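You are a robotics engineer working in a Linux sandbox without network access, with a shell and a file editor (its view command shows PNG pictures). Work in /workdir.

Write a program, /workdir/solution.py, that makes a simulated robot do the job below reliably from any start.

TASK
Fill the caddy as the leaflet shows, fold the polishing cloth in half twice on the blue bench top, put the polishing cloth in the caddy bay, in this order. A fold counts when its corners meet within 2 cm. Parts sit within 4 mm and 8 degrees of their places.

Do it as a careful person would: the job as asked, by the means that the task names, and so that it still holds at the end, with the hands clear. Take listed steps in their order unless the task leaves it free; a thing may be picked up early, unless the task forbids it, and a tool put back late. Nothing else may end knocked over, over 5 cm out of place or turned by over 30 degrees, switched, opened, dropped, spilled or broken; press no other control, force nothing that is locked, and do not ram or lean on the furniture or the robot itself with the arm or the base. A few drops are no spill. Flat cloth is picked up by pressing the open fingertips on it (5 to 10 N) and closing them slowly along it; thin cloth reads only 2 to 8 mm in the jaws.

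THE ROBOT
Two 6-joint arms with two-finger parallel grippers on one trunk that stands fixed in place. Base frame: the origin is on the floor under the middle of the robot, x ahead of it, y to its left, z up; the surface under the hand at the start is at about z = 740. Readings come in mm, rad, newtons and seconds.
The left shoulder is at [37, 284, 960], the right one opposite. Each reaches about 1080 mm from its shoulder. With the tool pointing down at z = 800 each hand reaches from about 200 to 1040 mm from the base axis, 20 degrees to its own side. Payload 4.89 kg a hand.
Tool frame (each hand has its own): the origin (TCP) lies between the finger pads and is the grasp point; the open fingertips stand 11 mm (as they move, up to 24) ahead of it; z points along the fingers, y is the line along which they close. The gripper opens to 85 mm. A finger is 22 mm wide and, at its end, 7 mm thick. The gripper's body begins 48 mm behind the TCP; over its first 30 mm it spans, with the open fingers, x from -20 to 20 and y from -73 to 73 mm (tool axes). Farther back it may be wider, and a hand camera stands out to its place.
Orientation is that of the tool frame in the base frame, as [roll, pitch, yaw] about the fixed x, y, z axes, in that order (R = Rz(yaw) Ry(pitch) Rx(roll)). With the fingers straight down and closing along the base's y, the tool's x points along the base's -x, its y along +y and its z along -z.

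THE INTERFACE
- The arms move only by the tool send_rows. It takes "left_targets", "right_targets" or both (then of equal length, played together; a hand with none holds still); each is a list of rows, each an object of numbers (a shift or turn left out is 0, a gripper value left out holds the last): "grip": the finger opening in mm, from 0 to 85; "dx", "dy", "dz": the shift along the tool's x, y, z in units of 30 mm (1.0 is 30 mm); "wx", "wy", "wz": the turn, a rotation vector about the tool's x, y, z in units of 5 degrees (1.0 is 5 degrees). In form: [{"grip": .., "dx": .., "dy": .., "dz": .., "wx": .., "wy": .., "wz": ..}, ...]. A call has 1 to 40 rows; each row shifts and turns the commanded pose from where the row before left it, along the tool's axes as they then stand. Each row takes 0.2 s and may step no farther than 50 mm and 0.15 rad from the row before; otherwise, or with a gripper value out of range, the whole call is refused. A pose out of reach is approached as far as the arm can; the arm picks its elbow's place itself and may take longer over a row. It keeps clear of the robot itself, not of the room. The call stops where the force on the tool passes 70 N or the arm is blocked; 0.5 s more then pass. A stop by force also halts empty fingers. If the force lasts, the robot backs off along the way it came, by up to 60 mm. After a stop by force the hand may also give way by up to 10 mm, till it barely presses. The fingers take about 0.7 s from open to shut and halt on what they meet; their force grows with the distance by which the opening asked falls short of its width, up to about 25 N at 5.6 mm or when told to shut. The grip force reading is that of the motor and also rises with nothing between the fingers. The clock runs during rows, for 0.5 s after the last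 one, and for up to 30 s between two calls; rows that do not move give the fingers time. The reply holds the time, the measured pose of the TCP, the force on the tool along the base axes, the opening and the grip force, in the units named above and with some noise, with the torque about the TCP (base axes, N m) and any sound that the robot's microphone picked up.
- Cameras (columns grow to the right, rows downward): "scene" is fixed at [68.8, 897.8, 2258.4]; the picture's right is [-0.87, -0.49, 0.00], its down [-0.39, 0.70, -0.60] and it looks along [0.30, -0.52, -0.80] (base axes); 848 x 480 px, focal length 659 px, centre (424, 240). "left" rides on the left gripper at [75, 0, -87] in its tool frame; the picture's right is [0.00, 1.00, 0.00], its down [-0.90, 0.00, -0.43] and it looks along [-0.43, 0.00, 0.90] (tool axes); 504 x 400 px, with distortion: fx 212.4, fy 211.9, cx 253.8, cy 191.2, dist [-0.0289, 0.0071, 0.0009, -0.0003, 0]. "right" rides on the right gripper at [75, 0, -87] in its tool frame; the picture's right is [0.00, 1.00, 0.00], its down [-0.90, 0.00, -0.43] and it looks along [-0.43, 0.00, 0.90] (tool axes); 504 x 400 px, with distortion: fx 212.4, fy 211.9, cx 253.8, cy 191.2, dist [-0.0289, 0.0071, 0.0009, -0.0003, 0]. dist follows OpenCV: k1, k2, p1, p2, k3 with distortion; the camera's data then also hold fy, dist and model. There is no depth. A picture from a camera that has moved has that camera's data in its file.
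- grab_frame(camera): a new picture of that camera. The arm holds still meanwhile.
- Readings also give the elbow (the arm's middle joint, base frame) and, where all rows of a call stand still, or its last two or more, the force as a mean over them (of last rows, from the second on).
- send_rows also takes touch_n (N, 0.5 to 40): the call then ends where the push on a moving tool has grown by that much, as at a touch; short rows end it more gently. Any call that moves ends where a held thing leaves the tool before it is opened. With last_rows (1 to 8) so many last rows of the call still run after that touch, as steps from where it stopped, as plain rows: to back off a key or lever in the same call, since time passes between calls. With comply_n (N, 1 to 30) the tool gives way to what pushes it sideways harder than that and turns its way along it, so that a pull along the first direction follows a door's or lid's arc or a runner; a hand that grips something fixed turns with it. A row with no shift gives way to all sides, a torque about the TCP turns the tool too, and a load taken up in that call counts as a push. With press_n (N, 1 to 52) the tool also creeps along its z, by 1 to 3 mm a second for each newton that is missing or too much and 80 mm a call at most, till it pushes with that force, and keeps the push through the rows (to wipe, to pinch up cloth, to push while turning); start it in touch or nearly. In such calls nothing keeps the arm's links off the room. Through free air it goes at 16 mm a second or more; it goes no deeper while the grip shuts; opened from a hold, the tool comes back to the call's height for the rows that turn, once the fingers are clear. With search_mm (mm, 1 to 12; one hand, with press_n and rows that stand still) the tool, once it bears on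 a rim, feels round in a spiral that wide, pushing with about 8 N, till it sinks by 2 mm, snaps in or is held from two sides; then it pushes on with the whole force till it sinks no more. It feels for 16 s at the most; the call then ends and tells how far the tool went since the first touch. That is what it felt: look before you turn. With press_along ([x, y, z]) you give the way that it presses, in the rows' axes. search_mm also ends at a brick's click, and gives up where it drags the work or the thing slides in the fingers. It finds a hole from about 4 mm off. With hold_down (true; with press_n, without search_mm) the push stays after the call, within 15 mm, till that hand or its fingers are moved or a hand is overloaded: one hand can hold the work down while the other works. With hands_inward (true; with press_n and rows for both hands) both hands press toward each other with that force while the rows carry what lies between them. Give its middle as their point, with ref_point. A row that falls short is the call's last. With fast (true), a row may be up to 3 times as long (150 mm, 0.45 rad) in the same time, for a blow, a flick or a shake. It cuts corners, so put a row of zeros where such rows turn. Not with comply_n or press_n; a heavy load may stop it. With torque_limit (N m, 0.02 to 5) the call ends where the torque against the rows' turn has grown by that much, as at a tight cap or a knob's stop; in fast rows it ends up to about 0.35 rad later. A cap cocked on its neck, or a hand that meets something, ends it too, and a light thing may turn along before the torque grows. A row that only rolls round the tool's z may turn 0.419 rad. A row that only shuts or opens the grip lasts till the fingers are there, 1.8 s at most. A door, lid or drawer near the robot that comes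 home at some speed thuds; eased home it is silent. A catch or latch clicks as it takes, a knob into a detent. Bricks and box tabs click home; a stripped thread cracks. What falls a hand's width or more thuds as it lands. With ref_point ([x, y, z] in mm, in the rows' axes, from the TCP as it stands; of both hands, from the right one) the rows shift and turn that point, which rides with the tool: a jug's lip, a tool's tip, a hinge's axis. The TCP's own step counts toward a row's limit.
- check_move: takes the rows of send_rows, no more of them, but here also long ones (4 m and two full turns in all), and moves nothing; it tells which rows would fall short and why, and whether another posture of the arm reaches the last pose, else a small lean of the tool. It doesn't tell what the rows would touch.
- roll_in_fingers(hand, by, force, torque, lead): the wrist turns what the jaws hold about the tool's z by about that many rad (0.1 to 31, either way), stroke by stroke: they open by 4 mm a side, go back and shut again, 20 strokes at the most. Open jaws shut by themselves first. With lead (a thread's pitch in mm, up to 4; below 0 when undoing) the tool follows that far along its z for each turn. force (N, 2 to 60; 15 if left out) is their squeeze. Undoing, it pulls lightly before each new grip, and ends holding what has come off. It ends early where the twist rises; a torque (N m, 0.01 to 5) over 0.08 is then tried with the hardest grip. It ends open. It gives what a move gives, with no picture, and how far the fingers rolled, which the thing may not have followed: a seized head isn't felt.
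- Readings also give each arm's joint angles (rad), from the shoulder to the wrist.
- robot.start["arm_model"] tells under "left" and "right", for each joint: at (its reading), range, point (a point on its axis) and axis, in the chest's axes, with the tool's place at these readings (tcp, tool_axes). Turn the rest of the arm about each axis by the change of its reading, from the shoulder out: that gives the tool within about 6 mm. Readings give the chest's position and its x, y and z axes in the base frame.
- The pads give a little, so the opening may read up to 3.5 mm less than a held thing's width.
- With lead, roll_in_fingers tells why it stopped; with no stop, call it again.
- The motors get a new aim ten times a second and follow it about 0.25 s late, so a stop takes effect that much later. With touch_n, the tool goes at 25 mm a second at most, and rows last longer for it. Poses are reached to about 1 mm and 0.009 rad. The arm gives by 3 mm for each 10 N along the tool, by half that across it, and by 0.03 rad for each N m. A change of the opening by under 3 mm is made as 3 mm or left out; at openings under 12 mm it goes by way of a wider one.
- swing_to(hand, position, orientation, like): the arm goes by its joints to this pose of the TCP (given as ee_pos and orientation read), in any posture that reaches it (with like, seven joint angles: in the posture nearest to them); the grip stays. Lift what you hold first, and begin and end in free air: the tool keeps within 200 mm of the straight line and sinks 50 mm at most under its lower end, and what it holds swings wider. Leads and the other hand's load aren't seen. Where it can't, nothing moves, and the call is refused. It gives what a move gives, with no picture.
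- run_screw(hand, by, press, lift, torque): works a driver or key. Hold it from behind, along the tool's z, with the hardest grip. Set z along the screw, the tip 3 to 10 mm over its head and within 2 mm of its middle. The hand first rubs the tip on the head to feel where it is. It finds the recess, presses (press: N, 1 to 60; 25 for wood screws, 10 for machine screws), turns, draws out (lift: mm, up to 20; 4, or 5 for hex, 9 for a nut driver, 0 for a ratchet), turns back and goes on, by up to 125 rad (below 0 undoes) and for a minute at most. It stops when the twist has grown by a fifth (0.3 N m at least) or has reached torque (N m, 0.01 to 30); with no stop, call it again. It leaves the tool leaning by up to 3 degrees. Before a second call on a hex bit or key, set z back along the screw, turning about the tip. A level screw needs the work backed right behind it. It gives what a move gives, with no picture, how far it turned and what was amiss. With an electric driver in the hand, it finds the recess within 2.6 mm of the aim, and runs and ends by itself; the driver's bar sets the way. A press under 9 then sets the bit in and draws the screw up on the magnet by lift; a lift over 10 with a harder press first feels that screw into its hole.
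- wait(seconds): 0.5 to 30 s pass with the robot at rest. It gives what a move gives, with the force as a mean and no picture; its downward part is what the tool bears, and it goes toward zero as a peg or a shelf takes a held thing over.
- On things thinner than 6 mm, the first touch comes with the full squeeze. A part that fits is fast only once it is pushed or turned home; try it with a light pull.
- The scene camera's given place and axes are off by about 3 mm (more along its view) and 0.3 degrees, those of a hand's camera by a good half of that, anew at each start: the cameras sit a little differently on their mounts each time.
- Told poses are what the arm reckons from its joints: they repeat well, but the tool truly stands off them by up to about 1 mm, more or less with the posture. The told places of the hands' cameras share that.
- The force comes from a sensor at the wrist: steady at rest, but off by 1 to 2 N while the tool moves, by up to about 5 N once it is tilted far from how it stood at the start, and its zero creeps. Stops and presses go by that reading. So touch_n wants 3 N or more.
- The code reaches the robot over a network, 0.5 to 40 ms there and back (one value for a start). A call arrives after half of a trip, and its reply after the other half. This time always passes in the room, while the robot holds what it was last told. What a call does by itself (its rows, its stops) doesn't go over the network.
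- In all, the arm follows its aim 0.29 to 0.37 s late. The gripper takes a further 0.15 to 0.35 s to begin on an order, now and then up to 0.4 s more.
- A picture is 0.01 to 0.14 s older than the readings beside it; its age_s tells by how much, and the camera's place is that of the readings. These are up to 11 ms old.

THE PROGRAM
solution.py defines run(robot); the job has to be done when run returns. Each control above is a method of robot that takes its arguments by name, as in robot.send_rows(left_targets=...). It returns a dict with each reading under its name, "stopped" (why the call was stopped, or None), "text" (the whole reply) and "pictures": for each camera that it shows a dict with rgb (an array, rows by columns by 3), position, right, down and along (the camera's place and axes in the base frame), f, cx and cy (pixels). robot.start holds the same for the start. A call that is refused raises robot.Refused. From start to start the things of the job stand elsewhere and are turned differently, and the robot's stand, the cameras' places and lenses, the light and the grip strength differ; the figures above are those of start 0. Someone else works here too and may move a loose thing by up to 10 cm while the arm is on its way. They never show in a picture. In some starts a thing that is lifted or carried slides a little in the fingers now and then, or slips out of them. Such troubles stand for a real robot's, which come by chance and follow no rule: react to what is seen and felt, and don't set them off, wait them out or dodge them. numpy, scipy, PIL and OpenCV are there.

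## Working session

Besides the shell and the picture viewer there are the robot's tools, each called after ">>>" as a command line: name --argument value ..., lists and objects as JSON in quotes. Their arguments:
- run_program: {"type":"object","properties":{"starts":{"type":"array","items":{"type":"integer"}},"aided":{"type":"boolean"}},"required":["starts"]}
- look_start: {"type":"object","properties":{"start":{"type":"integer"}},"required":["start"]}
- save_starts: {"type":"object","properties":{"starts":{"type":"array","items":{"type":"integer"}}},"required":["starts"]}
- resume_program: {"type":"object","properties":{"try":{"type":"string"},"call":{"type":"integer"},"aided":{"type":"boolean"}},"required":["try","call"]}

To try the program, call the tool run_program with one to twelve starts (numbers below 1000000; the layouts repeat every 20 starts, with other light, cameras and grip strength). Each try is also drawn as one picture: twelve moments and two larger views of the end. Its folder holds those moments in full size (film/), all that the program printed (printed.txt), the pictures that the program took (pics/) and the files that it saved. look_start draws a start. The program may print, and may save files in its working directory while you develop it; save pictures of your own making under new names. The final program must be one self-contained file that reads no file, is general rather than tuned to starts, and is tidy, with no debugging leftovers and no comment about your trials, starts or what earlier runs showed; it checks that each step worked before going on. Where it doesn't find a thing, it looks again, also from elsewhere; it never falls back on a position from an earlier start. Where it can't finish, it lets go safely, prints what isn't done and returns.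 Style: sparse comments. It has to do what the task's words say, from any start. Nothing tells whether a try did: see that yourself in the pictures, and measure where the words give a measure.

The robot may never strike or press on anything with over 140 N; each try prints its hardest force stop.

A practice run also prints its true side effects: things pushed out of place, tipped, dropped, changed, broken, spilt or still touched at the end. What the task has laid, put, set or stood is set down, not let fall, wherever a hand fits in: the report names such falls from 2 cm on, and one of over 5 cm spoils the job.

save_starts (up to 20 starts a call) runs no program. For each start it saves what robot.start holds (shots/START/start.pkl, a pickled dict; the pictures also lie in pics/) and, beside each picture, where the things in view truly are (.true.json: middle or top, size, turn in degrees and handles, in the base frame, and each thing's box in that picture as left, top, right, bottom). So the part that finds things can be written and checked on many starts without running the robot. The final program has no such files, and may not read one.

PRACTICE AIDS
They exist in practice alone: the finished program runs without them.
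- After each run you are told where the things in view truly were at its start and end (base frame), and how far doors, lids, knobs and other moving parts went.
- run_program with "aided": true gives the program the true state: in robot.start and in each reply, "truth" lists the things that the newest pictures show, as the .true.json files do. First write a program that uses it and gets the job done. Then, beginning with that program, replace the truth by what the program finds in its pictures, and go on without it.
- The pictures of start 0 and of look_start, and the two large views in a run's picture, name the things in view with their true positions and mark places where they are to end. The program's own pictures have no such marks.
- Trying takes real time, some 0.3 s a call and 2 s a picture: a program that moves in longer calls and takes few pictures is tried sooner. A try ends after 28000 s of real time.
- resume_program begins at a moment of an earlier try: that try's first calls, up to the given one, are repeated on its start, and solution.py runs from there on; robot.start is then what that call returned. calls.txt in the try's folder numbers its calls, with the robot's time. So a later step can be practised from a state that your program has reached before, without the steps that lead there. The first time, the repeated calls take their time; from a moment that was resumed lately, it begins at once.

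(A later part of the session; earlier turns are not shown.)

```bash
cd /workdir; cat src/a_geom.py src/b_see.py
```

```text
"""Fills the caddy, folds the polishing cloth twice and lays it in the caddy's bay (mm, rad, N)."""
from contextlib import suppress

import cv2
import numpy as np
from scipy.ndimage import map_coordinates
from scipy.optimize import least_squares
from scipy.spatial import ConvexHull
from scipy.spatial.transform import Rotation

HANDS = ("left", "right")
SIDE = {"left": 1, "right": -1}
X, Y = np.eye(2)
UP = np.array([0.0, 0.0, 1.0])
BENCH = 740.0
TRAVEL = BENCH + 185

# In the leaflet's order. hole: place along the caddy's row; grasp: TCP height over the part's foot;
# warm_foot: whether the foot is less blue than the top.
FIELDS = ("colour", "radius", "shoulder", "cap", "height", "hole", "grasp", "warm_foot")
PARTS = {name: dict(zip(FIELDS, values)) for name, values in {
    "polish bottle": ("orange", 20, 74, 11.5, 98, -77.9, 65, True),
    "green dauber": ("green", 15, 57, 11.5, 64, -20.0, 55, False),
    "white dauber": ("white", 15, 57, 11.5, 64, 33.8, 55, True),
    "hole gauge": ("red", 10, 50, 6, 63, 82.9, 54, True),
}.items()}
CADDY = np.array([210.0, 270.0])
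CADDY_TOP, CADDY_FLOOR = BENCH + 30, BENCH + 4
HOLE_ROW, BAY_MIDDLE = 100.35, -32.5
LEAFLET_WIDTH = 420.0


class Failed(Exception):
    pass


class Slipped(Failed):
    pass


def unit(v):
    return np.asarray(v, float) / np.linalg.norm(v)


def at(xy, z):
    xy = np.asarray(xy, float)[..., :2]
    return np.concatenate([xy, np.full(xy.shape[:-1] + (1,), z, float)], -1)


def heading(v):
    return float(np.arctan2(v[1], v[0]))


def wrap(angle, period=2 * np.pi):
    return (angle + period / 2) % period - period / 2


def spun(xy, angle):
    c, s = np.cos(angle), np.sin(angle)
    return np.asarray(xy, float) @ [[c, s], [-s, c]]


def turn(axis, angle):
    return Rotation.from_rotvec(unit(axis) * angle).as_matrix()


def down(yaw):
    """Tool pointing down, its camera looking toward the heading yaw."""
    return turn(UP, yaw) @ np.diag([-1.0, 1.0, -1.0])


def apart(a, b):
    return float(np.hypot(a[0] - b[0], a[1] - b[1]))


def placed(points, pose):
    points = np.array(points, float)
    points[..., :2] = spun(points[..., :2], pose[2]) + pose[:2]
    return points


def rectangle(size):
    return np.array([[-1, -1], [1, -1], [1, 1], [-1, 1]]) * np.asarray(size) / 2


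def circle(radius, n=24):
    angles = np.arange(n) * 2 * np.pi / n
    return radius * np.c_[np.cos(angles), np.sin(angles)]


def part_shape(name, xy, foot=BENCH, top=None):
    """Points of the part's hull, standing, or lying with its top toward the given heading."""
    p = PARTS[name]
    rings = ((p["radius"], 0), (p["radius"], p["shoulder"]), (p["cap"], p["height"]))
    points = np.vstack([at(circle(r), z) for r, z in rings])
    if top is not None:
        points = points[:, ::-1] + [-p["height"] / 2, 0, p["radius"]]
    return placed(points + foot * UP, [*xy, top or 0])


def caddy_shape(pose):
    return placed(np.vstack([at(rectangle(CADDY), z) for z in (BENCH, CADDY_TOP)]), pose)


def leaflet_shape(foot):
    section = ((0, 0), (135, 265), (195, 0))
    return placed([[x, s * LEAFLET_WIDTH / 2, BENCH + z] for x, z in section for s in (-1, 1)], foot)


def hole_of(name, caddy):
    return placed([PARTS[name]["hole"], HOLE_ROW], caddy)


class View:
    """A hand camera's picture, sorted by colour; the blue bench serves as white balance."""

    def __init__(self, picture, opening, mount):
        self.picture, self.mount = picture, mount
        rgb = cv2.GaussianBlur(picture["rgb"].astype(np.float32), (0, 0), 0.8) + 4
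        row, column = np.indices(rgb.shape[:2])
        row, column = (row - picture["cy"]) / picture["f"], (column - picture["cx"]) / picture["f"]
        self.clear = (row < 0.125) | ((row < 0.6) & (np.abs(column) < (opening / 2 - 3) / 130))
        blue = np.log(rgb[..., 2] / rgb[..., 0])
        lit = rgb[..., 1] > 55
        bench = np.median(rgb[lit & (np.abs(blue - np.percentile(blue[lit], 96)) < 0.16)], axis=0)
        rgb = rgb / bench * np.float32([0.82, 1, 1.21])
        a, b = np.log(rgb[..., 0] / rgb[..., 1]), np.log(rgb[..., 2] / rgb[..., 1])
        hue, strength = np.degrees(np.arctan2(b, a)), np.hypot(a, b)
        self.light = rgb[..., 1]
        self.blueness = rgb[..., 2] - rgb[..., 0]
        blue = (b - a > 0.2) & (a < 0)
        grey = (strength < 0.2) & ~blue
        self.masks = {
            "blue": blue,
            "grey": grey,
            "white": grey & (self.light > 0.85),
            "red": (strength > 0.28) & (hue > -18) & (hue < 40),
            "orange": (strength > 0.5) & (hue > -64) & (hue < -30),
            "yellow": (strength > 0.33) & (hue > -94) & (hue < -66),
            "green": (strength > 0.35) & (hue > -135) & (hue < -96),
        }

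    def frame(self, mount=None):
        mount = self.mount if mount is None else mount
        axes = np.array([self.picture[k] for k in ("right", "down", "along")], float)
        return self.picture["position"] + mount[:3] @ axes, Rotation.from_rotvec(mount[3:] / 1000).as_matrix() @ axes

    def project(self, points, mount=None):
        eye, axes = self.frame(mount)
        local = (points - eye) @ axes.T
        x, y = np.moveaxis(local[..., :2] / np.maximum(local[..., 2:], 1), -1, 0)
        k1, k2, p1, p2, k3 = self.picture["dist"]
        r = np.minimum(x * x + y * y, 3)
        gain = 1 + r * (k1 + r * (k2 + r * k3)) + 2 * (p1 * np.clip(y, -2, 2) + p2 * np.clip(x, -2, 2))
        return np.stack([self.picture["f"] * (x * gain + p2 * r) + self.picture["cx"],
                         self.picture["fy"] * (y * gain + p1 * r) + self.picture["cy"]], -1)

    def ground(self, pixels, z):
        p = self.picture
        lens = np.array([[p["f"], 0, p["cx"]], [0, p["fy"], p["cy"]], [0, 0, 1]])
        flat = cv2.undistortPoints(np.array(pixels, float).reshape(-1, 1, 2), lens, np.array(p["dist"], float))
        eye, axes = self.frame()
        rays = at(flat[:, 0], 1) @ axes
        return (eye + rays * (z - eye[2]) / np.minimum(rays[:, 2:], -0.01))[:, :2]

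    def sample(self, image, pixels):
        return map_coordinates(image.astype(np.float32), [pixels[..., 1], pixels[..., 0]], order=1)


def grid(low, high, cell):
    return np.stack(np.meshgrid(*[np.arange(a, b, cell) for a, b in zip(low, high)], indexing="ij"), -1).astype(float)


def share(views, colour, points):
    """For each point, the share of the views that show the colour there; 0 where none sees it."""
    seen = hits = 0
    for view in views:
        pixels = view.project(points)
        seen = seen + view.sample(view.clear, pixels)
        hits = hits + view.sample(view.masks[colour] & view.clear, pixels)
    return hits / np.maximum(seen, 1)


def outline_edges(view, shape, reach):
    """Points on a convex shape's silhouette (as vertex weights), and where the bench begins beside each."""
    pixels = view.project(shape)
    hull = ConvexHull(pixels).vertices
    weights, normals = [], []
    for i, j in zip(hull, np.roll(hull, -1)):
        n = int(np.ceil(np.linalg.norm(shape[j] - shape[i]) / 4))
        for t in (np.arange(n) + 0.5) / n:
            weights.append(np.bincount([i, j], [1 - t, t], len(shape)))
            normals.append(spun(unit(pixels[j] - pixels[i]), -np.pi / 2))
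    weights, normals = np.array(weights), np.array(normals)
    steps = np.arange(-reach - 3, reach + 3.1, 0.5)
    start = view.project(weights @ shape)
    lines = start[:, None] + steps[:, None] * normals[:, None]
    profile = view.sample(view.blueness, lines)
    rise = np.gradient(profile, axis=1)
    jump = (profile[:, 9:-3] - profile[:, 3:-9]) * (view.sample(view.masks["blue"], lines)[:, 12:] > 0.5)
    peak = np.argmax(jump, axis=1) + 6
    weight = np.maximum(rise, 0) ** 2 * (np.abs(steps - steps[peak, None]) <= 2.5) + 1e-12
    found = start + normals * (weight @ steps / weight.sum(1))[:, None]
    seen = view.sample(view.clear, lines).min(1) > 0.99
    good = seen & (jump.max(1) > 0.08)
    return weights[good], normals[good], found[good], seen.sum()


def fit_outline(views, shape_at, pose, reaches=(10, 5, 3), calibrate=False):
    """Returns the fitted pose, the share of the visible outline that agrees, and the camera's mounting error."""
    n = len(pose)
    state = np.r_[pose, views[0].mount] if calibrate else np.array(pose, float)
    for reach in reaches:
        if calibrate:
            for view in views:
                view.mount = state[n:]
        edges = [outline_edges(view, shape_at(state[:n]), reach) for view in views]
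        if sum(len(e[0]) for e in edges) < 8:
            return state[:n], 0.0, views[0].mount

        def misses(s):
            shape, mount = shape_at(s[:n]), s[n:] if calibrate else None
            return np.concatenate([((view.project(weights @ shape, mount) - found) * normals).sum(1)
                                   for view, (weights, normals, found, _) in zip(views, edges)])

        state = least_squares(lambda s: np.r_[misses(s), 0.3 * s[n:]], state, loss="cauchy",
                              f_scale=reach / 5, x_scale="jac").x
    agreed = (np.abs(misses(state)) < 1.5).sum() / sum(e[3] for e in edges)
    return state[:n], agreed, state[n:] if calibrate else views[0].mount


def find_bench(views):
    """The low and the high corner of the bench top, as far as it is seen."""
    cells = grid((150, -900), (1300, 900), 5)
    blue = opened(share(views, "blue", at(cells, BENCH)) > 0.6, 3)
    count, labels, stats, _ = cv2.connectedComponentsWithStats(blue)
    points = cells[np.isin(labels, [i for i in range(1, count) if stats[i, cv2.CC_STAT_AREA] > 1500])]
    return np.percentile(points, [0.2, 99.8], axis=0) if len(points) else None


def find_box(views, bench, size, z, yaws):
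    """Pose and score of the grey rectangle that is best surrounded by bench or cloth."""
    cells = grid(bench[0], bench[1], 5)
    grey, blue, yellow = (share(views, colour, at(cells, z)) for colour in ("grey", "blue", "yellow"))
    offsets = grid((-250, -250), (251, 251), 5)
    best = None, -np.inf
    for yaw in yaws:
        beyond = (np.abs(spun(offsets, -yaw)) - np.asarray(size) / 2).max(-1)
        inside, ring = beyond < 0, (beyond > 5) & (beyond < 30)
        score = sum(cv2.filter2D(image, -1, kernel / kernel.sum(), borderType=cv2.BORDER_CONSTANT)
                    for image, kernel in ((grey - blue - yellow, inside), (blue + yellow, ring)))
        if score.max() > best[1]:
            best = np.r_[cells.reshape(-1, 2)[score.argmax()], yaw], score.max()
    return best


def find_leaflet(views, bench):
    pose, score = find_box(views, bench, (50, LEAFLET_WIDTH), BENCH + 10, np.radians(np.arange(-20, 21, 2)))
    return np.r_[placed([-25, 0], pose), pose[2]] if score > 1 else None


def find_caddy(views, bench):
    pose, score = find_box(views, bench, CADDY, CADDY_TOP - 5, np.radians(np.arange(0, 180, 4)))
    pose, agreed, _ = fit_outline(views, caddy_shape, pose, (8, 5))
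    return pose if score > 1.3 and agreed > 0.4 else None


def hole_contrast(view, caddy):
    """How much darker it is just inside the holes' rims than just outside."""
    rims = [np.vstack([at(hole_of(name, caddy) + circle(p["radius"] + d), CADDY_TOP) for name, p in PARTS.items()])
            for d in (-2, 4)]
    inside, outside = (np.log(view.sample(view.light, view.project(rim)) + 0.05) for rim in rims)
    seen = np.minimum(*(view.sample(view.clear, view.project(rim)) for rim in rims)) > 0.99
    return np.mean(np.clip(outside - inside, -0.3, 0.3) * seen)


def silhouettes(view, shapes, margin=1):
    mask = np.zeros(view.clear.shape, np.uint8)
    for shape in shapes:
        outline = cv2.convexHull(np.int32(view.project(shape).clip(-5000, 5000).round()))
        cv2.fillConvexPoly(mask, outline, 1)
        cv2.polylines(mask, [outline], True, 1, margin)
    return mask > 0


def opened(mask, size):
    return cv2.morphologyEx(np.uint8(mask), cv2.MORPH_OPEN, np.ones((size, size)))


def blobs(view, name, bench, hidden):
    """Rough places (xy, merit) of patches that have the part's colour and about its size."""
    part = PARTS[name]
    mask = view.masks[part["colour"]] & view.clear & ~silhouettes(view, hidden, 5)
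    mask = opened(mask, {"white": 5, "red": 1}.get(part["colour"], 2))
    count, labels = cv2.connectedComponents(cv2.dilate(mask, np.ones((3, 3))))
    found, eye = [], view.frame()[0]
    for i in range(1, count):
        hull = cv2.convexHull(cv2.findNonZero(np.uint8(labels == i)))
        middle, size, _ = cv2.minAreaRect(np.float32(view.ground(hull, BENCH + 0.7 * part["shoulder"])))
        slant, width = apart(middle, eye) / (eye[2] - BENCH), min(size) / (2 * part["radius"])
        if 0.5 < width < 1.9 and max(size) < 2 * part["height"] and np.all((bench[0] < middle) & (middle < bench[1])):
            found.append((np.array(middle), -abs(np.log(width / 1.15)) - 0.3 * slant))
    return found


def measure_part(view, name, rough, others):
    """From close above: (xy, None) if the part stands, (xy, heading of its top) if it lies, else None."""
    part, masks = PARTS[name], view.masks
    thing = ~(masks["blue"] | masks["yellow"] | silhouettes(view, others, 3))
    if part["colour"] != "white":
        thing |= masks[part["colour"]]
    thing = cv2.morphologyEx(np.uint8(thing & view.clear), cv2.MORPH_CLOSE, np.ones((3, 3)))
    _, labels = cv2.connectedComponents(opened(thing, 9))
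    under = labels[silhouettes(view, [part_shape(name, rough)]) & (labels > 0)]
    if not len(under):
        return None
    thing = labels == np.bincount(under).argmax()
    hull = cv2.convexHull(cv2.findNonZero(np.uint8(thing)))

    def overlap(shape):
        model = silhouettes(view, [shape]) & view.clear
        return (model & thing).sum() / (model | thing).sum()

    foot = np.array(cv2.minAreaRect(np.float32(view.ground(hull, BENCH + 0.7 * part["shoulder"])))[0])
    fitted, agreed, _ = fit_outline([view], lambda xy: part_shape(name, xy), foot, (6, 3))
    foot = fitted if agreed > 0.4 else foot
    level = BENCH + part["radius"]
    middle, size, angle = cv2.minAreaRect(np.float32(view.ground(hull, level)))
    top = np.radians(angle + 90 * (size[0] < size[1]))
    if overlap(part_shape(name, foot)) > max(overlap(part_shape(name, middle, top=top)), 0.55):
        return foot, None
    ends = [view.project(at(placed(circle(4) * [1, 2] + (part["height"] / 2 - 9) * X, [*middle, t]), level + 8))
            for t in (top, top + np.pi)]
    tints = [np.mean(view.sample(view.blueness / view.light, end)) for end in ends]
    if (tints[0] > tints[1]) != part["warm_foot"]:
        top += np.pi
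    return (np.array(middle), top) if overlap(part_shape(name, middle, top=top)) > 0.55 else None


def agreement(view, shape):
    weights, normals, found, seen = outline_edges(view, shape, 4)
    return (np.abs(((view.project(weights @ shape) - found) * normals).sum(1)) < 3).sum() / max(seen, 1)


def shows_seated(view, name, caddy):
    part, hole = PARTS[name], hole_of(name, caddy)
    if part["colour"] == "white":
        top, deck = (np.median(view.sample(view.light, view.project(at(hole + circle(r), z))))
                     for r, z in ((7, CADDY_FLOOR + part["height"]), (29, CADDY_TOP)))
        return top > deck
    ring = at(hole + circle(part["radius"] - 2), CADDY_FLOOR + part["shoulder"])
    return share([view], part["colour"], ring).mean() > 0.2


def front_edge(view, x, y):
    """The x of the bench's front edge near the given place."""
    cells = grid((x - 25, y - 120), (x + 25, y - 20), 0.5)
    profiles = cv2.blur(view.sample(view.blueness, view.project(at(cells, BENCH))), (9, 3))
    return float(np.median(cells[np.gradient(profiles, axis=0).argmax(0), 0, 0]))


def cloth_outline(views, middle, span, z=BENCH + 2, cell=1):
    cells = grid(middle[:2] - span, middle[:2] + span, cell)
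    mask = opened(share(views, "yellow", at(cells, z)) > 0.5, 3)
    contours, _ = cv2.findContours(mask, cv2.RETR_EXTERNAL, cv2.CHAIN_APPROX_NONE)
    if not contours or max(map(cv2.contourArea, contours)) * cell ** 2 < 1000:
        raise Failed("the cloth isn't in view")
    column, row = max(contours, key=cv2.contourArea)[:, 0].T
    return cells[row, column]


def area(outline):
    return cv2.contourArea(np.float32(outline))


def corner_of(outline, outward):
    """Where the two hems meet that end at the outline's farthest point in the given direction."""
    outline = np.roll(outline, -np.argmax(outline @ outward), axis=0)
    a, b = (cv2.fitLine(np.float32(hem), cv2.DIST_L2, 0, 0.01, 0.01)[:, 0] for hem in (outline[8:45], outline[-45:-8]))
    corner = a[2:] + a[:2] * np.linalg.lstsq(np.c_[a[:2], -b[:2]], b[2:] - a[2:], rcond=None)[0][0]
    return np.array(corner if apart(corner, outline[0]) < 9 else outline[0], float)


def corners_of(outline):
    """Near left, near right, far right and far left corner."""
    yaw = wrap(np.radians(cv2.minAreaRect(np.float32(outline))[2]), np.pi / 2)
    return np.array([corner_of(outline, spun(d, yaw)) for d in ([-1, 1], [-1, -1], [1, -1], [1, 1])])


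def shows_cloth(views, corners):
    """Whether the views fit a cloth with these corners."""
    rim = np.vstack([np.linspace(a, b, 30) for a, b in zip(corners, np.roll(corners, 1, axis=0))])
    out = rim - corners.mean(0)
    out *= 14 / np.linalg.norm(out, axis=1, keepdims=True)
    wrong = share(views, "blue", at(rim - out, BENCH + 2)) + share(views, "yellow", at(rim + out, BENCH + 2))
    return wrong.mean() < 0.08
```

```bash
cd /workdir; cat src/c_arms.py src/d_bench.py
```

```text
SHOULDERS = {hand: np.array([60.0, 420.0 * SIDE[hand], 960.0]) for hand in HANDS}


def tip(opening):
    """How far the fingertips stand ahead of the TCP."""
    return float(np.interp(opening, [0, 20, 40, 55, 70, 85], [24.3, 24, 22.5, 20.3, 16.6, 11]))


def hand_spheres(pose, opening):
    w, t = opening / 2, tip(opening)
    finger = [(x, w + 4, t - 4, 4) for x in (-7, 7)] + [(x, w + 8, t - 27, 8) for x in (-4, 4)]
    finger += [(0, w + 15, t - 52, 15), (0, w + 13, -66, 20), (0, 22, -68, 20)]
    body = [(0, 0, -68, 20), (0, 0, -110, 42), (0, 0, -160, 45), (0, 0, -205, 45), (0, 0, -242, 60),
            (-42, 0, -122, 20), (80, 0, -100, 25), (52, 0, -112, 14)]
    spheres = np.vstack([finger, np.array(finger) * [1, -1, 1, 1], body])
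    return np.c_[pose[0] + spheres[:, :3] @ pose[1].T, spheres[:, 3]]


def wrist(hand, pose):
    return pose[0] - 242 * pose[1][:, 2] - SHOULDERS[hand]


def straight_yaw(hand, pose):
    """The tool's yaw with the last joint at the middle of its range."""
    w = wrist(hand, pose)
    return heading(w) + SIDE[hand] * np.arcsin(min(133 / np.hypot(w[0], w[1]), 1))


def yaw_of(hand, pose):
    _, _, z, w = Rotation.from_matrix(pose[1] @ down(0).T).as_quat()
    middle = straight_yaw(hand, pose)
    return middle + wrap(2 * np.arctan2(z, w) - middle)


def spare_reach(hand, pose):
    w = wrist(hand, pose)
    return 817 - np.hypot(np.sqrt(max(w[0] ** 2 + w[1] ** 2 - 133 ** 2, 0)) - 100, w[2])


def reachable(hand, pose):
    return (spare_reach(hand, pose) > 8 and np.hypot(*wrist(hand, pose)[:2]) > 280
            and abs(yaw_of(hand, pose) - straight_yaw(hand, pose)) < 2.85)


def route(hand, start, goal, height):
    """Up to the height, across within the arm's reach and the wrist's range, and down to the goal."""
    yaws = [yaw_of(hand, pose) for pose in (start, goal)]
    tilts = [Rotation.from_matrix(pose[1] @ down(yaw).T).as_rotvec() for pose, yaw in zip((start, goal), yaws)]
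    ends = [at(pose[0], max(pose[0][2], height)) for pose in (start, goal)]
    path = []
    for k in np.linspace(0, 1, 2 + int(max(apart(*ends) / 85, abs(yaws[1] - yaws[0]) / 0.55))):
        p, yaw, tilt = ((1 - k) * a + k * b for a, b in (ends, yaws, tilts))
        R = Rotation.from_rotvec(tilt).as_matrix() @ down(yaw)
        out = wrist(hand, (p, R))[:2]
        shift = max(290 - np.hypot(*out), 0) + 1.2 * min(spare_reach(hand, (p, R)) - 12, 0)
        path.append((p + shift * at(unit(out), 0), R))
    lift = [(p + min(end[2] - p[2], 65) * UP, R) for (p, R, *_), end in zip((start, goal), ends)]
    return [lift[0], *path[:-1], (*path[-1], *goal[2:]), lift[1], goal]


class Arms:
    """Moves the hands through poses (position, rotation[, opening]) in the base frame."""

    def __init__(self, robot):
        self.robot, self.state = robot, robot.start
        self.mount = {hand: np.zeros(6) for hand in HANDS}

    def pose(self, hand):
        return (np.array(self.state[hand + "_ee_pos"], float),
                Rotation.from_euler("xyz", self.state[hand + "_orientation"]).as_matrix())

    def opening(self, hand):
        return self.state[hand + "_opening"]

    def look(self, hand):
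        return View(self.robot.grab_frame(camera=hand)["pictures"][hand], self.opening(hand), self.mount[hand])

    def rows(self, paths, step, spin):
        now = {hand: self.pose(hand) for hand in paths}
        rows = {hand: [] for hand in paths}
        for k in range(max(map(len, paths.values()))):
            goal = {hand: path[min(k, len(path) - 1)] for hand, path in paths.items()}
            shift = {hand: goal[hand][0] - now[hand][0] for hand in paths}
            twist = {hand: Rotation.from_matrix(now[hand][1].T @ goal[hand][1]).as_rotvec() for hand in paths}
            n = 1 + int(max(max(np.linalg.norm(shift[h]) / step, np.linalg.norm(twist[h]) / spin) for h in paths))
            for hand in paths:
                for i in range(n):
                    R = now[hand][1] @ Rotation.from_rotvec(twist[hand] * i / n).as_matrix()
                    values = (*(R.T @ shift[hand] / n / 30), *(np.degrees(twist[hand]) / n / 5), *goal[hand][2:])
                    rows[hand].append(dict(zip(("dx", "dy", "dz", "wx", "wy", "wz", "grip"), map(float, values))))
            now = goal
        return rows

    def send(self, rows, **options):
        """Plays the rows; returns True if a touch that was asked for ended them."""
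        for i in range(0, max(map(len, rows.values())), 40):
            self.state = self.robot.send_rows(**{h + "_targets": r[i:i + 40] for h, r in rows.items()}, **options)
            stop = self.state["stopped"]
            if stop and "left the tool" in stop:
                raise Slipped(stop)
            if stop and ("as was asked" in stop or "search_mm" in options):
                return True
            if stop or "short by" in self.state["text"]:
                raise Failed(stop or "a pose is out of reach")
        return False

    def go(self, paths, step=45, **options):
        return self.send(self.rows(paths, step, 0.14), **options)

    def move(self, hand, *path, **options):
        return self.go({hand: path}, **options)

    def grip(self, hand, opening):
        self.send({hand: [{"grip": float(opening)}]})

    def release(self, openings):
        for _ in range(2):
            with suppress(Slipped):
                self.send({hand: [{"grip": float(opening)}] for hand, opening in openings.items()})
                return

    def can(self, paths):
        try:
            reply = self.robot.check_move(**{h + "_targets": r for h, r in self.rows(paths, 400, 1.0).items()})
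        except self.robot.Refused:
            return False
        return not any("fall short" in key for key in reply)


YAWS = np.arange(24) * np.pi / 12


class Workplace:
    """What stands on the bench, and hand moves that keep clear of it."""

    def __init__(self, robot):
        self.arms = Arms(robot)
        self.bench = self.leaflet = self.caddy = None
        self.places, self.seated, self.views = {}, [], []
        self.holder = None

    def shapes(self, *without):
        shapes = {name: part_shape(name, xy) for name, xy in self.places.items()}
        shapes.update({name: part_shape(name, hole_of(name, self.caddy), CADDY_FLOOR) for name in self.seated})
        if self.leaflet is not None:
            shapes["leaflet"] = leaflet_shape(self.leaflet)
        if self.caddy is not None:
            shapes["caddy"] = caddy_shape(self.caddy)
        return [shape for name, shape in shapes.items() if name not in without]

    def lookalikes(self, name):
        return self.shapes(name) if PARTS[name]["colour"] == "white" else self.shapes(name, "caddy")

    def gauge(self, without=None):
        """A function that tells how far spheres (x, y, z, radius) stay from the things on the bench."""
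        hulls = [ConvexHull(shape).equations for shape in self.shapes(without)]
        return lambda s: min([((s[:, :3] @ e[:, :3].T + e[:, 3]).max(1) - s[:, 3]).min() for e in hulls], default=99)

    def way(self, hand, goal):
        room, start, loaded = self.gauge(), self.arms.pose(hand), hand == self.holder
        for height in (TRAVEL, TRAVEL + 70, TRAVEL + 170):
            path = route(hand, start, goal, height - (0 if loaded else 30))
            spheres = [hand_spheres(pose, self.arms.opening(hand)) for pose in path[1:-2]]
            spheres += [[*(p - 45 * UP), 25] for p, *_ in path[1:-2] if loaded]
            if room(np.vstack(spheres)) > 8:
                break
        return path

    def travel(self, hand, goal):
        self.arms.move(hand, *self.way(hand, goal), step=35 if hand == self.holder else 45)

    def park(self, *hands):
        goals = {hand: (np.array([380, 560 * SIDE[hand], TRAVEL + 60]), down(0)) for hand in hands}
        paths = {h: self.way(h, goal) for h, goal in goals.items() if apart(self.arms.pose(h)[0], goal[0]) > 20}
        if paths:
            self.arms.go(paths)

    def choose(self, hand, options, opening, without=None):
        """Of (cost, poses) options, the poses that the hand reaches with the most room; None if there are none."""
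        room, yaw = self.gauge(without), yaw_of(hand, self.arms.pose(hand))
        best = None, -np.inf
        for cost, poses in options:
            if all(reachable(hand, pose) for pose in poses):
                spheres = np.vstack([hand_spheres(pose, opening) for pose in poses])
                gap = room(spheres)
                merit = min(gap, 25) - cost - 2 * abs(yaw_of(hand, poses[0]) - yaw)
                if gap > 1 and (spheres[:, 2] - spheres[:, 3]).min() > BENCH and merit > best[1]:
                    best = poses, merit
        return best[0]

    def look_at(self, hand, point, distance, yaws=YAWS):
        options = []
        for lean in (0, 0.25, -0.25, 0.5, -0.5):
            for R in (down(yaw) @ turn([0, 1, 0], lean) for yaw in yaws):
                options.append((100 * abs(lean), [(point - R @ [75, 0, distance - 87], R)]))
        poses = self.choose(hand, options, 85)
        if poses is None:
            raise Failed(f"the {hand} hand can't look at {np.round(point)}")
        return poses[0]

    def survey(self, wanted=()):
        """Finds the bench, leaflet, caddy and loose parts from above, from more places if one is missing."""
        arms = self.arms
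        self.views, expected = [], set(wanted)
        for depth, y, yaw in ((None, 280, 0), (350, 280, 0), (200, 470, 0.9), (380, 430, -0.9), (230, 230, -1.3)):
            x = 400 if depth is None or self.bench is None else self.bench[0][0] + depth
            goals = {h: (np.array([min(x, 820), y * SIDE[h], BENCH + 360]), down(yaw * SIDE[h]), 85) for h in HANDS}
            arms.go({hand: self.way(hand, goals[hand][:2 if hand == self.holder else 3]) for hand in HANDS})
            self.views += [arms.look(hand) for hand in HANDS]
            self.bench = find_bench(self.views)
            if depth and self.bench is not None and self.read_views() and expected <= {*self.places, *self.seated}:
                return
        raise Failed("not found: " + (", ".join(expected - {*self.places, *self.seated}) or "the caddy"))

    def read_views(self):
        self.leaflet, self.places = find_leaflet(self.views, self.bench), {}
        caddy = find_caddy(self.views, self.bench)
        if caddy is None:
            return False
        if self.caddy is not None:
            caddy[2] = self.caddy[2] + wrap(caddy[2] - self.caddy[2], np.pi)
        self.caddy = caddy
        for name in ("polish bottle", "green dauber", "hole gauge", "white dauber"):
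            found = [blob for view in self.views for blob in blobs(view, name, self.bench, self.lookalikes(name))]
            if found and name not in self.seated:
                self.places[name] = max(found, key=lambda blob: blob[1])[0]
        return True

    def measure_caddy(self):
        """Views from opposite sides give the caddy's exact pose and the right camera's mounting error."""
        arms, views = self.arms, []
        self.park("left")
        self.travel("right", self.look_at("right", at(self.caddy, CADDY_TOP), 310, self.caddy[2] + YAWS[::12]))
        views.append(arms.look("right"))
        caddy, agreed, _ = fit_outline(views, caddy_shape, self.caddy)
        if agreed < 0.6:
            raise Failed("the caddy isn't where it was seen")
        self.caddy = max((caddy, caddy + [0, 0, np.pi]), key=lambda pose: hole_contrast(views[0], pose))
        row = at(placed([0, HOLE_ROW - 20], self.caddy), CADDY_TOP)
        middle = straight_yaw("right", (row, down(0)))
        for yaw in (middle - 1.5, middle + 1.5):
            self.travel("right", self.look_at("right", row, 220, yaw + np.array([0, -0.3, 0.3])))
            views.append(arms.look("right"))
        caddy, agreed, mount = fit_outline(views, caddy_shape, self.caddy, (10, 5, 3, 3), calibrate=True)
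        if agreed < 0.75 or np.abs(mount[:3]).max() > 9:
            raise Failed("the views of the caddy disagree")
        self.caddy, arms.mount["right"] = caddy, mount

    def free_spots(self, hands):
        """Bare places on the bench within these hands' reach and away from its edge, the best first."""
        cells = grid(self.bench[0] - 20, self.bench[1], 10)
        bare = np.uint8(share(self.views, "blue", at(cells, BENCH)) > 0.5)
        far = np.max([np.linalg.norm(cells - SHOULDERS[hand][:2], axis=-1) for hand in hands], axis=0)
        merit = np.minimum(10 * cv2.distanceTransform(bare, cv2.DIST_L2, 5), 70) - 0.6 * np.maximum(far - 850, 0)
        merit += 0.2 * np.minimum(cells[..., 0] - self.bench[0][0], 150) - 0.02 * np.abs(far - 600)
        spots = []
        for _ in range(6):
            spots.append(cells.reshape(-1, 2)[merit.argmax()])
            merit[np.linalg.norm(cells - spots[-1], axis=-1) < 50] = -np.inf
        return spots
```

```bash
cd /workdir; cat src/e_parts.py src/z_run.py
```

```text
class Filling:
    """Stands one part in its hole, after setting it upright within the right hand's reach if need be."""

    def __init__(self, work, name):
        self.work, self.arms, self.name, self.part = work, work.arms, name, PARTS[name]
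        self.width = 2 * self.part["radius"]
        self.upright = self.foot = None

    def run(self, again):
        work, name = self.work, self.name
        if again or name not in work.places:
            work.survey([] if work.holder else [name])
        if work.holder:
            self.set_down()
        for _ in range(4):
            xy = work.places[name]
            hand, other = HANDS if apart(xy, SHOULDERS["right"]) > 885 and xy[1] > 0 else HANDS[::-1]
            work.park(other)
            if self.pick(hand) and hand == "right":
                return self.insert()
            self.set_down()
        raise Failed(f"the {name} doesn't stay upright")

    def locate(self, hand):
        work, name = self.work, self.name
        for _ in range(4):
            aim = work.places[name]
            work.travel(hand, (*work.look_at(hand, at(aim, BENCH + 60), 190), 85))
            view = self.arms.look(hand)
            near = sorted((xy for xy, _ in blobs(view, name, work.bench, work.lookalikes(name))),
                          key=lambda xy: apart(xy, aim))
            found = measure_part(view, name, near[0], work.shapes(name)) if near else None
            if found is None or apart(found[0], aim) > 150:
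                break
            work.places[name] = found[0]
            if apart(found[0], aim) < 15:
                return found
        raise Failed(f"the {name} isn't where it was seen")

    def grasps(self, xy, top):
        """(cost, poses) options; a lying part is taken at a slant, so that a quarter turn stands it up."""
        if top is None:
            p, over = at(xy, BENCH + self.part["grasp"]), (self.part["height"] - self.part["grasp"] + 40) * UP
            return [(60 * abs(lean), [(p + over, R), (p, R)]) for lean in (0, 0.25, -0.25, 0.5, -0.5)
                    for R in (down(yaw) @ turn([0, 1, 0], lean) for yaw in YAWS)]
        options = []
        for lean in np.linspace(0.25, 1.15, 7):
            for side in (1, -1):
                R = down(top + np.pi * (side < 0)) @ turn([0, 1, 0], side * lean)
                p = at(xy - 4 * spun(X, top), BENCH + 3) - R @ [-11 * side, 0, tip(self.width)]
                options.append((20 * abs(lean - 0.8), [(p + 70 * UP, R), (p, R)]))
        return options

    def pick(self, hand):
        """Returns whether the part stood upright."""
        work, arms, name = self.work, self.arms, self.name
        xy, top = self.locate(hand)
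        for opening in (self.width + 28, self.width + 10):
            poses = work.choose(hand, self.grasps(xy, top), opening, name)
            if poses:
                break
        else:
            raise Failed(f"no room to grasp the {name}")
        work.travel(hand, (*poses[0], opening))
        core = 0.6 * part_shape(name, xy, top=top) + 0.4 * at(xy, BENCH + 20)
        view = arms.look(hand)
        DBG("pre", self, hand, xy, top, float(np.mean(share([view], "blue", core) + share([view], "yellow", core))))
        if np.mean(share([view], "blue", core) + share([view], "yellow", core)) > 0.3:
            raise Failed(f"the {name} has moved")
        if arms.move(hand, poses[1], step=5, touch_n=6):
            raise Failed(f"the fingers met something beside the {name}")
        arms.grip(hand, 0)
        if abs(arms.opening(hand) - self.width + 1) > 4:
            raise Failed(f"the {name} isn't in the jaws")
        p, R = arms.pose(hand)
        foot, self.upright = at(xy, BENCH), R
        if top is not None:
            foot = at(xy - self.part["height"] / 2 * spun(X, top), BENCH + self.part["radius"])
            self.upright = turn(at(spun(Y, top), 0), -np.pi / 2) @ R
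        self.foot, work.holder = R.T @ (foot - p) * [1, 0, 1], hand
        del work.places[name]
        return top is None

    def standing(self, foot, spin):
        """The hand's pose with the held part upright and its foot at the given point."""
        R = turn(UP, spin) @ self.upright
        return foot - R @ self.foot, R

    def foot_height(self):
        p, R = self.arms.pose(self.work.holder)
        return (p + R @ self.foot)[2]

    def let_go(self):
        hand, self.work.holder = self.work.holder, None
        self.arms.release({hand: self.width + 16})
        p, R = self.arms.pose(hand)
        self.arms.move(hand, (p + 65 * UP, R), step=15)

    def set_down(self):
        work, arms, hand = self.work, self.arms, self.work.holder
        for xy in work.free_spots({hand, "right"}):
            options = [(0, [self.standing(at(xy, BENCH + z), spin) for z in (65, 30, 0)]) for spin in YAWS]
            poses = work.choose(hand, options, self.width + 16)
            if poses:
                work.travel(hand, poses[1])
                arms.move(hand, (poses[2][0] - 10 * UP, poses[2][1]), step=3, touch_n=4)
                DBG("set", self, hand, xy, self.foot_height())
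                if self.foot_height() < BENCH + 24:
                    work.places[self.name] = xy
                    return self.let_go()
        raise Failed(f"no room to set the {self.name} down")

    def over_hole(self):
        """Brings the part over its hole, following the caddy if it has moved; returns the hand's spin."""
        work, arms = self.work, self.arms
        for _ in range(3):
            hole, square = hole_of(self.name, work.caddy), work.caddy[2] - heading(self.upright[:, 0])
            options = [(6 * abs(np.sin(k)), [self.standing(at(hole, CADDY_FLOOR + z), square + k) for z in (70, 8)])
                       for k in YAWS]
            poses = work.choose("right", options, self.width + 16)
            if poses is None:
                raise Failed(f"the hole for the {self.name} is out of reach")
            spin = heading(poses[0][1][:, 0]) - heading(self.upright[:, 0])
            yaws = yaw_of("right", poses[0]) + np.array([0, -0.5, 0.5])
            work.travel("right", work.look_at("right", at(placed([0, HOLE_ROW], work.caddy), CADDY_TOP), 245, yaws))
            caddy, agreed, _ = fit_outline([arms.look("right")], caddy_shape, work.caddy)
            if agreed < 0.55:
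                work.survey()
                continue
            work.caddy = caddy
            work.travel("right", self.standing(at(hole_of(self.name, caddy), CADDY_TOP + 25), spin))
            agreed = agreement(arms.look("right"), caddy_shape(caddy))
            if agreed > 0.4:
                return spin
            DBG("hover disagrees", None, None, agreed)
        raise Failed("the caddy isn't where it was seen")

    def insert(self):
        work, arms = self.work, self.arms
        spin = self.over_hole()
        hole = hole_of(self.name, work.caddy)
        path = [self.standing(at(hole, z), spin) for z in (CADDY_TOP + 18, CADDY_FLOOR - 6)]
        arms.move("right", *path, step=2.5, touch_n=3.5)
        first = self.foot_height()
        if first > CADDY_FLOOR + 18:
            along = list(map(float, -arms.pose("right")[1][2]))
            arms.send({"right": [{}] * 10}, press_n=8, search_mm=5, press_along=along)
        DBG("in", self, "right", first - CADDY_FLOOR, self.foot_height() - CADDY_FLOOR)
        if self.foot_height() > max(CADDY_FLOOR + 21, first - 20):
            raise Failed(f"the {self.name} didn't go into its hole")
        self.let_go()
        if not shows_seated(arms.look("right"), self.name, work.caddy):
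            work.travel("right", work.look_at("right", at(hole, CADDY_TOP), 260))
            if not shows_seated(arms.look("right"), self.name, work.caddy):
                raise Failed(f"the {self.name} isn't seen in its hole")
        work.seated.append(self.name)


def back_off(work):
    """Opens the hands, unless one holds a part, and lifts them off the work."""
    arms = work.arms
    for hand in HANDS:
        with suppress(Failed):
            if hand != work.holder:
                arms.release({hand: min(arms.opening(hand) + 16, 85)})
            p, R = arms.pose(hand)
            if p[2] < BENCH + 130:
                arms.move(hand, (p - 25 * R[:, 2], R), (at(p - 25 * R[:, 2], BENCH + 140), R), step=15)


def attempt(work, step, tries):
    for n in range(tries):
        try:
            step(n > 0)
            return True
        except Failed as why:
            print("trouble:", why)
            if isinstance(why, Slipped):
                work.holder = None
            back_off(work)
    return False


def run(robot):
    work = Workplace(robot)
    folding = Folding(work)
    steps = [("find the caddy", lambda again: (work.survey(), work.measure_caddy()), 3)]
    steps += [(f"stand the {name} in its hole", Filling(work, name).run, 5) for name in PARTS]
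    steps += [("fold the cloth once", folding.first_fold, 3), ("fold it again", folding.second_fold, 1),
              ("put it in the bay", Stowing(folding).run, 1)]
    while steps and attempt(work, *steps[0][1:]):
        steps.pop(0)
    with suppress(Failed):
        work.park(*HANDS)
    if steps:
        print("not done:", "; ".join(step[0] for step in steps))
```

```bash
cd /workdir; cat src/f_cloth.py
```

```text
PINCH, INSET = 44, 20
SCOOP_LEAN, SCOOP_HEADING, OVERHANG = 0.65, 0.87, 26


def by_tips(point, R):
    return point - tip(0) * R[:, 2], R


def scoop_rotation(over=0.0, heading_=SCOOP_HEADING, side=1):
    """The right hand's rotation on a corner that it has turned over (about y) by the given angle."""
    lean = np.pi / 2 - (np.pi / 2 - SCOOP_LEAN) * (1 - 2 * over / np.pi)
    return turn([0, 1, 0], over) @ turn(at(spun(-Y, heading_), 0), lean) @ down(heading_ + side * np.pi / 2)


class Scoop:
    """Takes a corner that overhangs the bench's edge flat between the jaws, one finger coming up under it."""

    def __init__(self, corner, edge, side=1):
        inward, R = spun(X, SCOOP_HEADING), scoop_rotation(side=side)
        across = at(np.cos(SCOOP_LEAN) * inward, np.sin(SCOOP_LEAN))
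        reach = (edge - 12 - corner[0]) / inward[0]
        depth = min(reach / np.sin(SCOOP_LEAN), reach + 16)

        def lower_tip(s, z, opening=85):
            return at(corner + s * inward, BENCH + z) - tip(opening) * R[:, 2] + across * opening / 2, R, opening

        self.approach = [(lower_tip(-14, 138)[0] + [20, -70, 0], R, 85), lower_tip(-14, 35)]
        self.under = [lower_tip(-14, -12), lower_tip(min(8, reach), -41), lower_tip(reach, -41)]
        self.rise = [lower_tip(reach, -10), lower_tip(reach + 2, 9)]
        self.shut = [lower_tip(reach + k * (depth - reach), 9, w) for w, k in ((60, 0.4), (35, 0.7), (18, 0.9), (0, 1))]
        self.hold, self.depth = corner + depth * inward, depth

    def outline(self):
        return [*self.approach, *self.under[1:], self.rise[-1], self.shut[-1]]

    def run(self, work):
        arms = work.arms
        arms.move("right", *work.way("right", self.approach[0]), self.approach[1], step=30)
        arms.move("right", *self.under, step=10)
        arms.move("right", *self.rise, step=10)
        for pose in self.shut:
            arms.move("right", pose, pose, step=20)
        return arms.opening("right") > 1.2


class Folding:
    """Folds the cloth into a strip with one corner over the bench's edge, then turns that end over like a page."""

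    def __init__(self, work):
        self.work, self.arms = work, work.arms
        self.length = self.width = self.corner = self.yaw = self.loose = None

    def clear(self, paths, cloth=()):
        spheres = [hand_spheres(pose, (*pose, 16)[2]) for path in paths for pose in path]
        return self.work.gauge()(np.vstack([*spheres, *cloth])) > 4

    def measure(self):
        """The open cloth's corners; views from opposite sides cancel the left camera's mounting error."""
        work, found = self.work, []
        middle = np.array(cv2.minAreaRect(np.float32(cloth_outline(work.views, work.bench.mean(0), 650, cell=4)))[0])
        work.park("right")
        for yaw in (1, -1):
            yaws = straight_yaw("left", (at(middle, BENCH), down(0))) + yaw * np.array([np.pi / 2])
            work.travel("left", (*work.look_at("left", at(middle - 55 * spun(X, yaws[0]), BENCH), 470, yaws), 85))
            outline = cloth_outline([self.arms.look("left")], middle, 330)
            found.append(corners_of(outline))
            if abs(area(outline) / area(found[-1]) - 1) > 0.08:
                raise Failed("the cloth doesn't lie flat")
        if np.abs(found[0] - found[1]).max() > 16:
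            raise Failed("the cloth has moved")
        DBG("cloth", self, None, found)
        return np.mean(found, axis=0)

    def strip_paths(self, spots, yaw):
        """From the pinches on the fold line: lift, turn a quarter and lay the two leaves down sideways."""
        a, b = spun(X, self.yaw), spun(Y, self.yaw)
        middle, swing = np.mean(list(spots.values()), axis=0), self.yaw - yaw
        goal = self.corner + self.length / 2 * a + (self.width / 2 - 200) * b
        carry, lay = {}, {}
        for hand, spot in spots.items():
            carry[hand] = [(at(middle + k * (goal - middle) + spun(spot - middle, k * swing), BENCH + 185),
                            down(yaw + k * swing)) for k in np.linspace(0, 1, 10)]
            lay[hand] = [by_tips(at(carry[hand][-1][0][:2] + s * b, BENCH + z),
                                 turn(at(-a, 0), lean * (hand == "right")) @ down(self.yaw))
                         for s, z, lean in ((0, 142, 0), (60, 122, 0.07), (130, 67, 0.17), (175, 7, 0.25),
                                            (183, 13, 0.25), (215, 15, 0), (190, 117, 0))]
        return carry, {hand: path[:4] for hand, path in lay.items()}, lay["right"][4:]

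    def page_paths(self, holds, far, yaw):
        """Both hands take the strip's near end over to its far end; the left holds the fold, the right the corner."""
        a, b = spun(X, yaw), spun(Y, yaw)
        paths = {}
        for hand, hold in holds.items():
            way = (2 * (far - hold) @ a - self.length + 10) * a - (8 if hand == "right" else 4) * b
            paths[hand] = []
            for t, z in zip(np.arange(1, 9) / 8, (0.3, 0.55, 0.75, 0.95, 0.785, 0.62, 0.36, 0)):
                over = np.pi * np.interp(t, [0, 0.25, 0.75, 1], [0, 0.4, 0.6, 1])
                R = scoop_rotation(over, SCOOP_HEADING - yaw)
                if hand == "left":
                    R = turn([-1, 0, 0], np.interp(t, [0, 0.3, 0.7, 1], [0, 1, 1, 0.6])) @ down(0.96 * over)
                point = at(hold + t * way, BENCH + 9 + 3 * t + z * np.linalg.norm(way) / 2)
                paths[hand].append(by_tips(point, turn(UP, yaw) @ R))
        return paths

    def plan(self, spots, yaw):
        """Sets where the strip is laid, so that both folds stay in reach and clear of the caddy."""
        edge = self.work.bench[0][0] + 2
        options = [(y, a) for y in range(5, 200, 25) for a in (-0.15, -0.05, 0.05, -0.25, -0.35)]
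        for y, self.yaw in sorted(options, key=lambda o: abs(o[0] - 35) + 300 * abs(o[1] + 0.15)):
            self.corner = np.array([edge - OVERHANG, y])
            carry, lay, leave = self.strip_paths(spots, yaw)
            scoop = Scoop(self.corner, edge)
            holds = {"left": lay["left"][-1][0][:2], "right": scoop.hold}
            page = self.page_paths(holds, self.corner + self.length * spun(X, self.yaw), self.yaw)
            between = {"right": [leave[-1], (scoop.approach[0][0], down(1.2)), *scoop.outline()]}
            between["left"] = [lay["left"][-1]] * len(between["right"])
            paths = {h: carry[h][::3] + lay[h][::3] + between[h] + page[h] for h in HANDS}
            hanging = [[*(left[0] + k * (right[0] - left[0]))[:2], BENCH + 25, 15]
                       for left, right in zip(carry["left"][3:], carry["right"][3:]) for k in np.linspace(0, 1.05, 12)]
            if self.clear(paths.values(), hanging) and self.arms.can(paths):
                return
            DBG("no", None, None, y, self.yaw, self.clear(paths.values(), hanging) and SPY.why)
        raise Failed("no room to fold the cloth")

    def pinch(self, spots, R):
        """Both hands pinch up the cloth; if either misses, they smooth it out again."""
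        arms = self.arms

        def pressing(press, openings):
            arms.send({hand: [{"grip": float(w)} for w in openings] for hand in HANDS}, press_n=press)

        arms.go({hand: [(at(spot, BENCH + tip(PINCH) + 9), R)] for hand, spot in spots.items()})
        for hand, spot in spots.items():
            arms.move(hand, (at(spot, BENCH + 5), R), step=3, touch_n=3)
        pressing(6, [PINCH] * 4)
        for _ in range(3):
            with suppress(Slipped):
                pressing(6, [*np.arange(min(*map(arms.opening, HANDS), PINCH) - 3.4, 1, -3.4), 0, 0, 0])
                break
        with suppress(Slipped):
            pressing(1.5, [0] * 5)
            arms.go({hand: [(at(spot, BENCH + 45), R)] for hand, spot in spots.items()}, step=12)
            DBG("pinch", None, None, [arms.opening(h) for h in HANDS])
            if all(1.2 < arms.opening(hand) < 9 for hand in HANDS):
                return
        with suppress(Slipped):
            arms.go({hand: [(at(spot, BENCH + 27), R)] for hand, spot in spots.items()}, step=12)
        for _ in range(3):
            with suppress(Slipped):
                pressing(5, np.linspace(max(*map(arms.opening, HANDS), 8), PINCH + 6, 10))
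                break
        raise Failed("the pinch didn't take the cloth")

    def first_fold(self, again):
        work, arms = self.work, self.arms
        if again:
            work.survey()
        corners = near_left, near_right, far_right, far_left = self.measure()
        ahead, left = (far_left + far_right - near_left - near_right) / 2, (near_left + far_left - near_right - far_right) / 2
        self.width, self.length = np.linalg.norm(ahead) + 4, np.linalg.norm(left) + 4
        spots = {hand: corners.mean(0) + SIDE[hand] * (left / 2 - INSET * unit(left)) for hand in HANDS}
        yaw = heading(ahead) - np.pi / 2
        work.park("left")
        self.plan(spots, yaw)
        arms.go({hand: work.way(hand, (at(spot, BENCH + 70), down(yaw), PINCH)) for hand, spot in spots.items()})
        if not shows_cloth([arms.look(hand) for hand in HANDS], corners):
            raise Failed("the cloth has moved")
        self.pinch(spots, down(yaw))
        carry, lay, leave = self.strip_paths(spots, yaw)
        arms.go(carry, step=18)
        arms.go(lay, step=15)
        arms.release({"right": 16})
        arms.move("right", *leave, step=12)
        DBG("fold1", self, None, self.corner, self.yaw)

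    def second_fold(self, again):
        work, arms = self.work, self.arms
        middle = self.corner + self.length / 2 * spun(X, self.yaw)
        work.travel("right", (at(middle - 95 * Y, BENCH + 185), down(-np.pi / 2), 85))
        view = arms.look("right")
        edge = front_edge(view, work.bench[0][0], self.corner[1])
        outline = cloth_outline([view], middle, 230, BENCH + 3)
        near, far = (corner_of(outline, spun(d, self.yaw)) for d in ([-1, -1], [1, -1]))
        yaw = heading(far - near)
        DBG("strip", self, None, edge, near, far - self.length * spun(X, yaw), far)
        if abs(apart(near, far) - self.length) > 30:
            raise Failed("the first fold isn't straight")
        scoop = Scoop(far - self.length * spun(X, yaw), edge)
        if not scoop.run(work):
            raise Failed("the corner isn't in the jaws")
        arms.look("right")
        DBG("scooped", self, "right", int(scoop.depth))
        paths = self.page_paths({"left": arms.pose("left")[0][:2], "right": scoop.hold}, far, yaw)
        arms.go({hand: path[:5] for hand, path in paths.items()}, step=15)
        arms.look("left"), arms.look("right")
        arms.go({hand: path[5:] for hand, path in paths.items()}, step=12)
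        arms.look("left"), arms.look("right")
        DBG("laid", self, "right", far)
        arms.release({hand: 16 for hand in HANDS})
        arms.go({hand: [(p - R[:, 2] * k, R) for k in ([60, 60, 9], [66, 66, 110])]
                 for hand, (*_, (p, R)) in paths.items()}, step=12)
        self.loose, self.yaw, self.edge = far, yaw, edge
        DBG("fold2", self)


class Stowing:
    """Slides the folded cloth to the bench's edge, takes its four loose corners and lays it in the bay."""

    def __init__(self, folding):
        self.folding, self.work, self.arms = folding, folding.work, folding.arms

    def measure(self, loose, inward):
        """The loose corner and the middle of the folded cloth, which is expected from loose on inward."""
        work, middle = self.work, loose + 113 * inward
        work.park("left")
        work.travel("right", (*work.look_at("right", at(middle - 45 * X, BENCH), 290, [0, -0.4, 0.4]), 85))
        outline = cloth_outline([self.arms.look("right")], middle, 220, BENCH + 5)
        box = cv2.minAreaRect(np.float32(outline))
        DBG("stack", self.folding, None, np.array(box[1]), corner_of(outline, -inward))
        if max(box[1]) > self.folding.length / 2 + 35:
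            raise Failed("the cloth isn't folded in four")
        return corner_of(outline, -inward), np.array(box[0])

    def slide(self, loose, middle, goal, inward):
        work, arms = self.work, self.arms
        swing, yaw = wrap(heading(inward) - heading(middle - loose)), heading(inward) - np.pi / 2
        start, end = loose + 120 * unit(middle - loose), goal + 120 * inward
        work.park("right")
        work.travel("left", (at(start, BENCH + 40), down(yaw - swing), 75))
        arms.move("left", (at(start, BENCH + 5), down(yaw - swing)), step=3, touch_n=3)
        arms.move("left", (at(end, arms.pose("left")[0][2]), down(yaw)), step=8, press_n=3)
        arms.move("left", (at(end, BENCH + 100), down(yaw)))

    def carry_paths(self, scoop, corner, lean):
        """Up until the cloth hangs, over the standing parts, and down along the bay's diagonal, corners first."""
        caddy, inward = self.work.caddy, spun(X, SCOOP_HEADING)
        bay, drag = placed([0, BAY_MIDDLE], caddy), spun(X, caddy[2] + corner)
        p, R = scoop.shut[-1][:2]
        hanging = turn(at(spun(Y, SCOOP_HEADING), 0), SCOOP_LEAN) @ R
        lift = [(p + at(15 * inward, 30), R)]
        lift += [(at(scoop.hold + s * inward, BENCH + z), hanging) for s, z in ((90, 160), (170, 245))]
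        R = turn(UP, heading(-drag) - SCOOP_HEADING) @ hanging
        lay = [by_tips(at(bay + (s + 35 - scoop.depth) * drag, BENCH + z), turn(np.cross(UP, at(drag, 0)), k * lean) @ R)
               for s, z, k in ((-175, 215, 0), (-140, 195, 0), (-72, 153, 0.2), (-13, 102, 0.5), (36, 51, 0.8), (70, 16, 1))]
        return lift, route("right", lift[-1], lay[0], BENCH + 340), lay[1:]

    def plan(self):
        folding = self.folding
        for corner, lean in ((np.pi / 4, 0.5), (np.pi / 4, 0.25), (np.pi / 4, 0), (3 * np.pi / 4, 0.2), (np.pi / 4, -0.3)):
            for y in folding.corner[1] + np.array([40, 90, 10]):
                for side in (1, -1):
                    goal = np.array([folding.edge - OVERHANG - 2, y])
                    scoop = Scoop(goal, folding.edge, side)
                    lift, across, lay = self.carry_paths(scoop, corner, lean)
                    path = [(scoop.approach[0][0], down(0.5)), *scoop.outline(), *lift, *across[1:-2:2], across[-1], *lay]
                    if (all(reachable("right", pose) for pose in lay) and folding.clear([path])
                            and self.arms.can({"right": path})):
                        DBG("stow plan", None, None, corner, lean, y, side)
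                        return goal, side, corner, lean
                    DBG("no", None, None, all(reachable("right", pose) for pose in lay), folding.clear([path]) and SPY.why)
        raise Failed("the bay is out of reach")

    def run(self, again):
        work, arms, folding = self.work, self.arms, self.folding
        loose, middle = self.measure(folding.loose, spun(unit([-1, 1]), folding.yaw))
        goal, side, corner, lean = self.plan()
        inward = spun(X, SCOOP_HEADING)
        for _ in range(3):
            self.slide(loose, middle, goal, inward)
            loose, middle = self.measure(goal, inward)
            if abs(loose[0] - goal[0]) < 7:
                break
        scoop = Scoop(loose, folding.edge, side)
        if not scoop.run(work):
            raise Failed("the corners aren't in the jaws")
        DBG("scooped4", folding, "right", int(scoop.depth))
        lift, across, lay = self.carry_paths(scoop, corner, lean)
        arms.move("right", *lift, step=15)
        arms.move("right", *across, step=25)
        arms.look("right")
        arms.move("right", *lay, step=12)
        arms.release({"right": 20})
        p, R = lay[-1]
        arms.move("right", (p - 50 * R[:, 2], R), (p - 50 * R[:, 2] + 70 * UP, R), step=15)
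        bay = placed([0, BAY_MIDDLE], work.caddy)
        work.travel("right", (*work.look_at("right", at(bay, BENCH), 340), 85))
        outline = cloth_outline([arms.look("right")], bay, 220, BENCH + 10)
        local = spun(outline - bay, -work.caddy[2])
        DBG("bay", folding, None, local.min(0), local.max(0))
```

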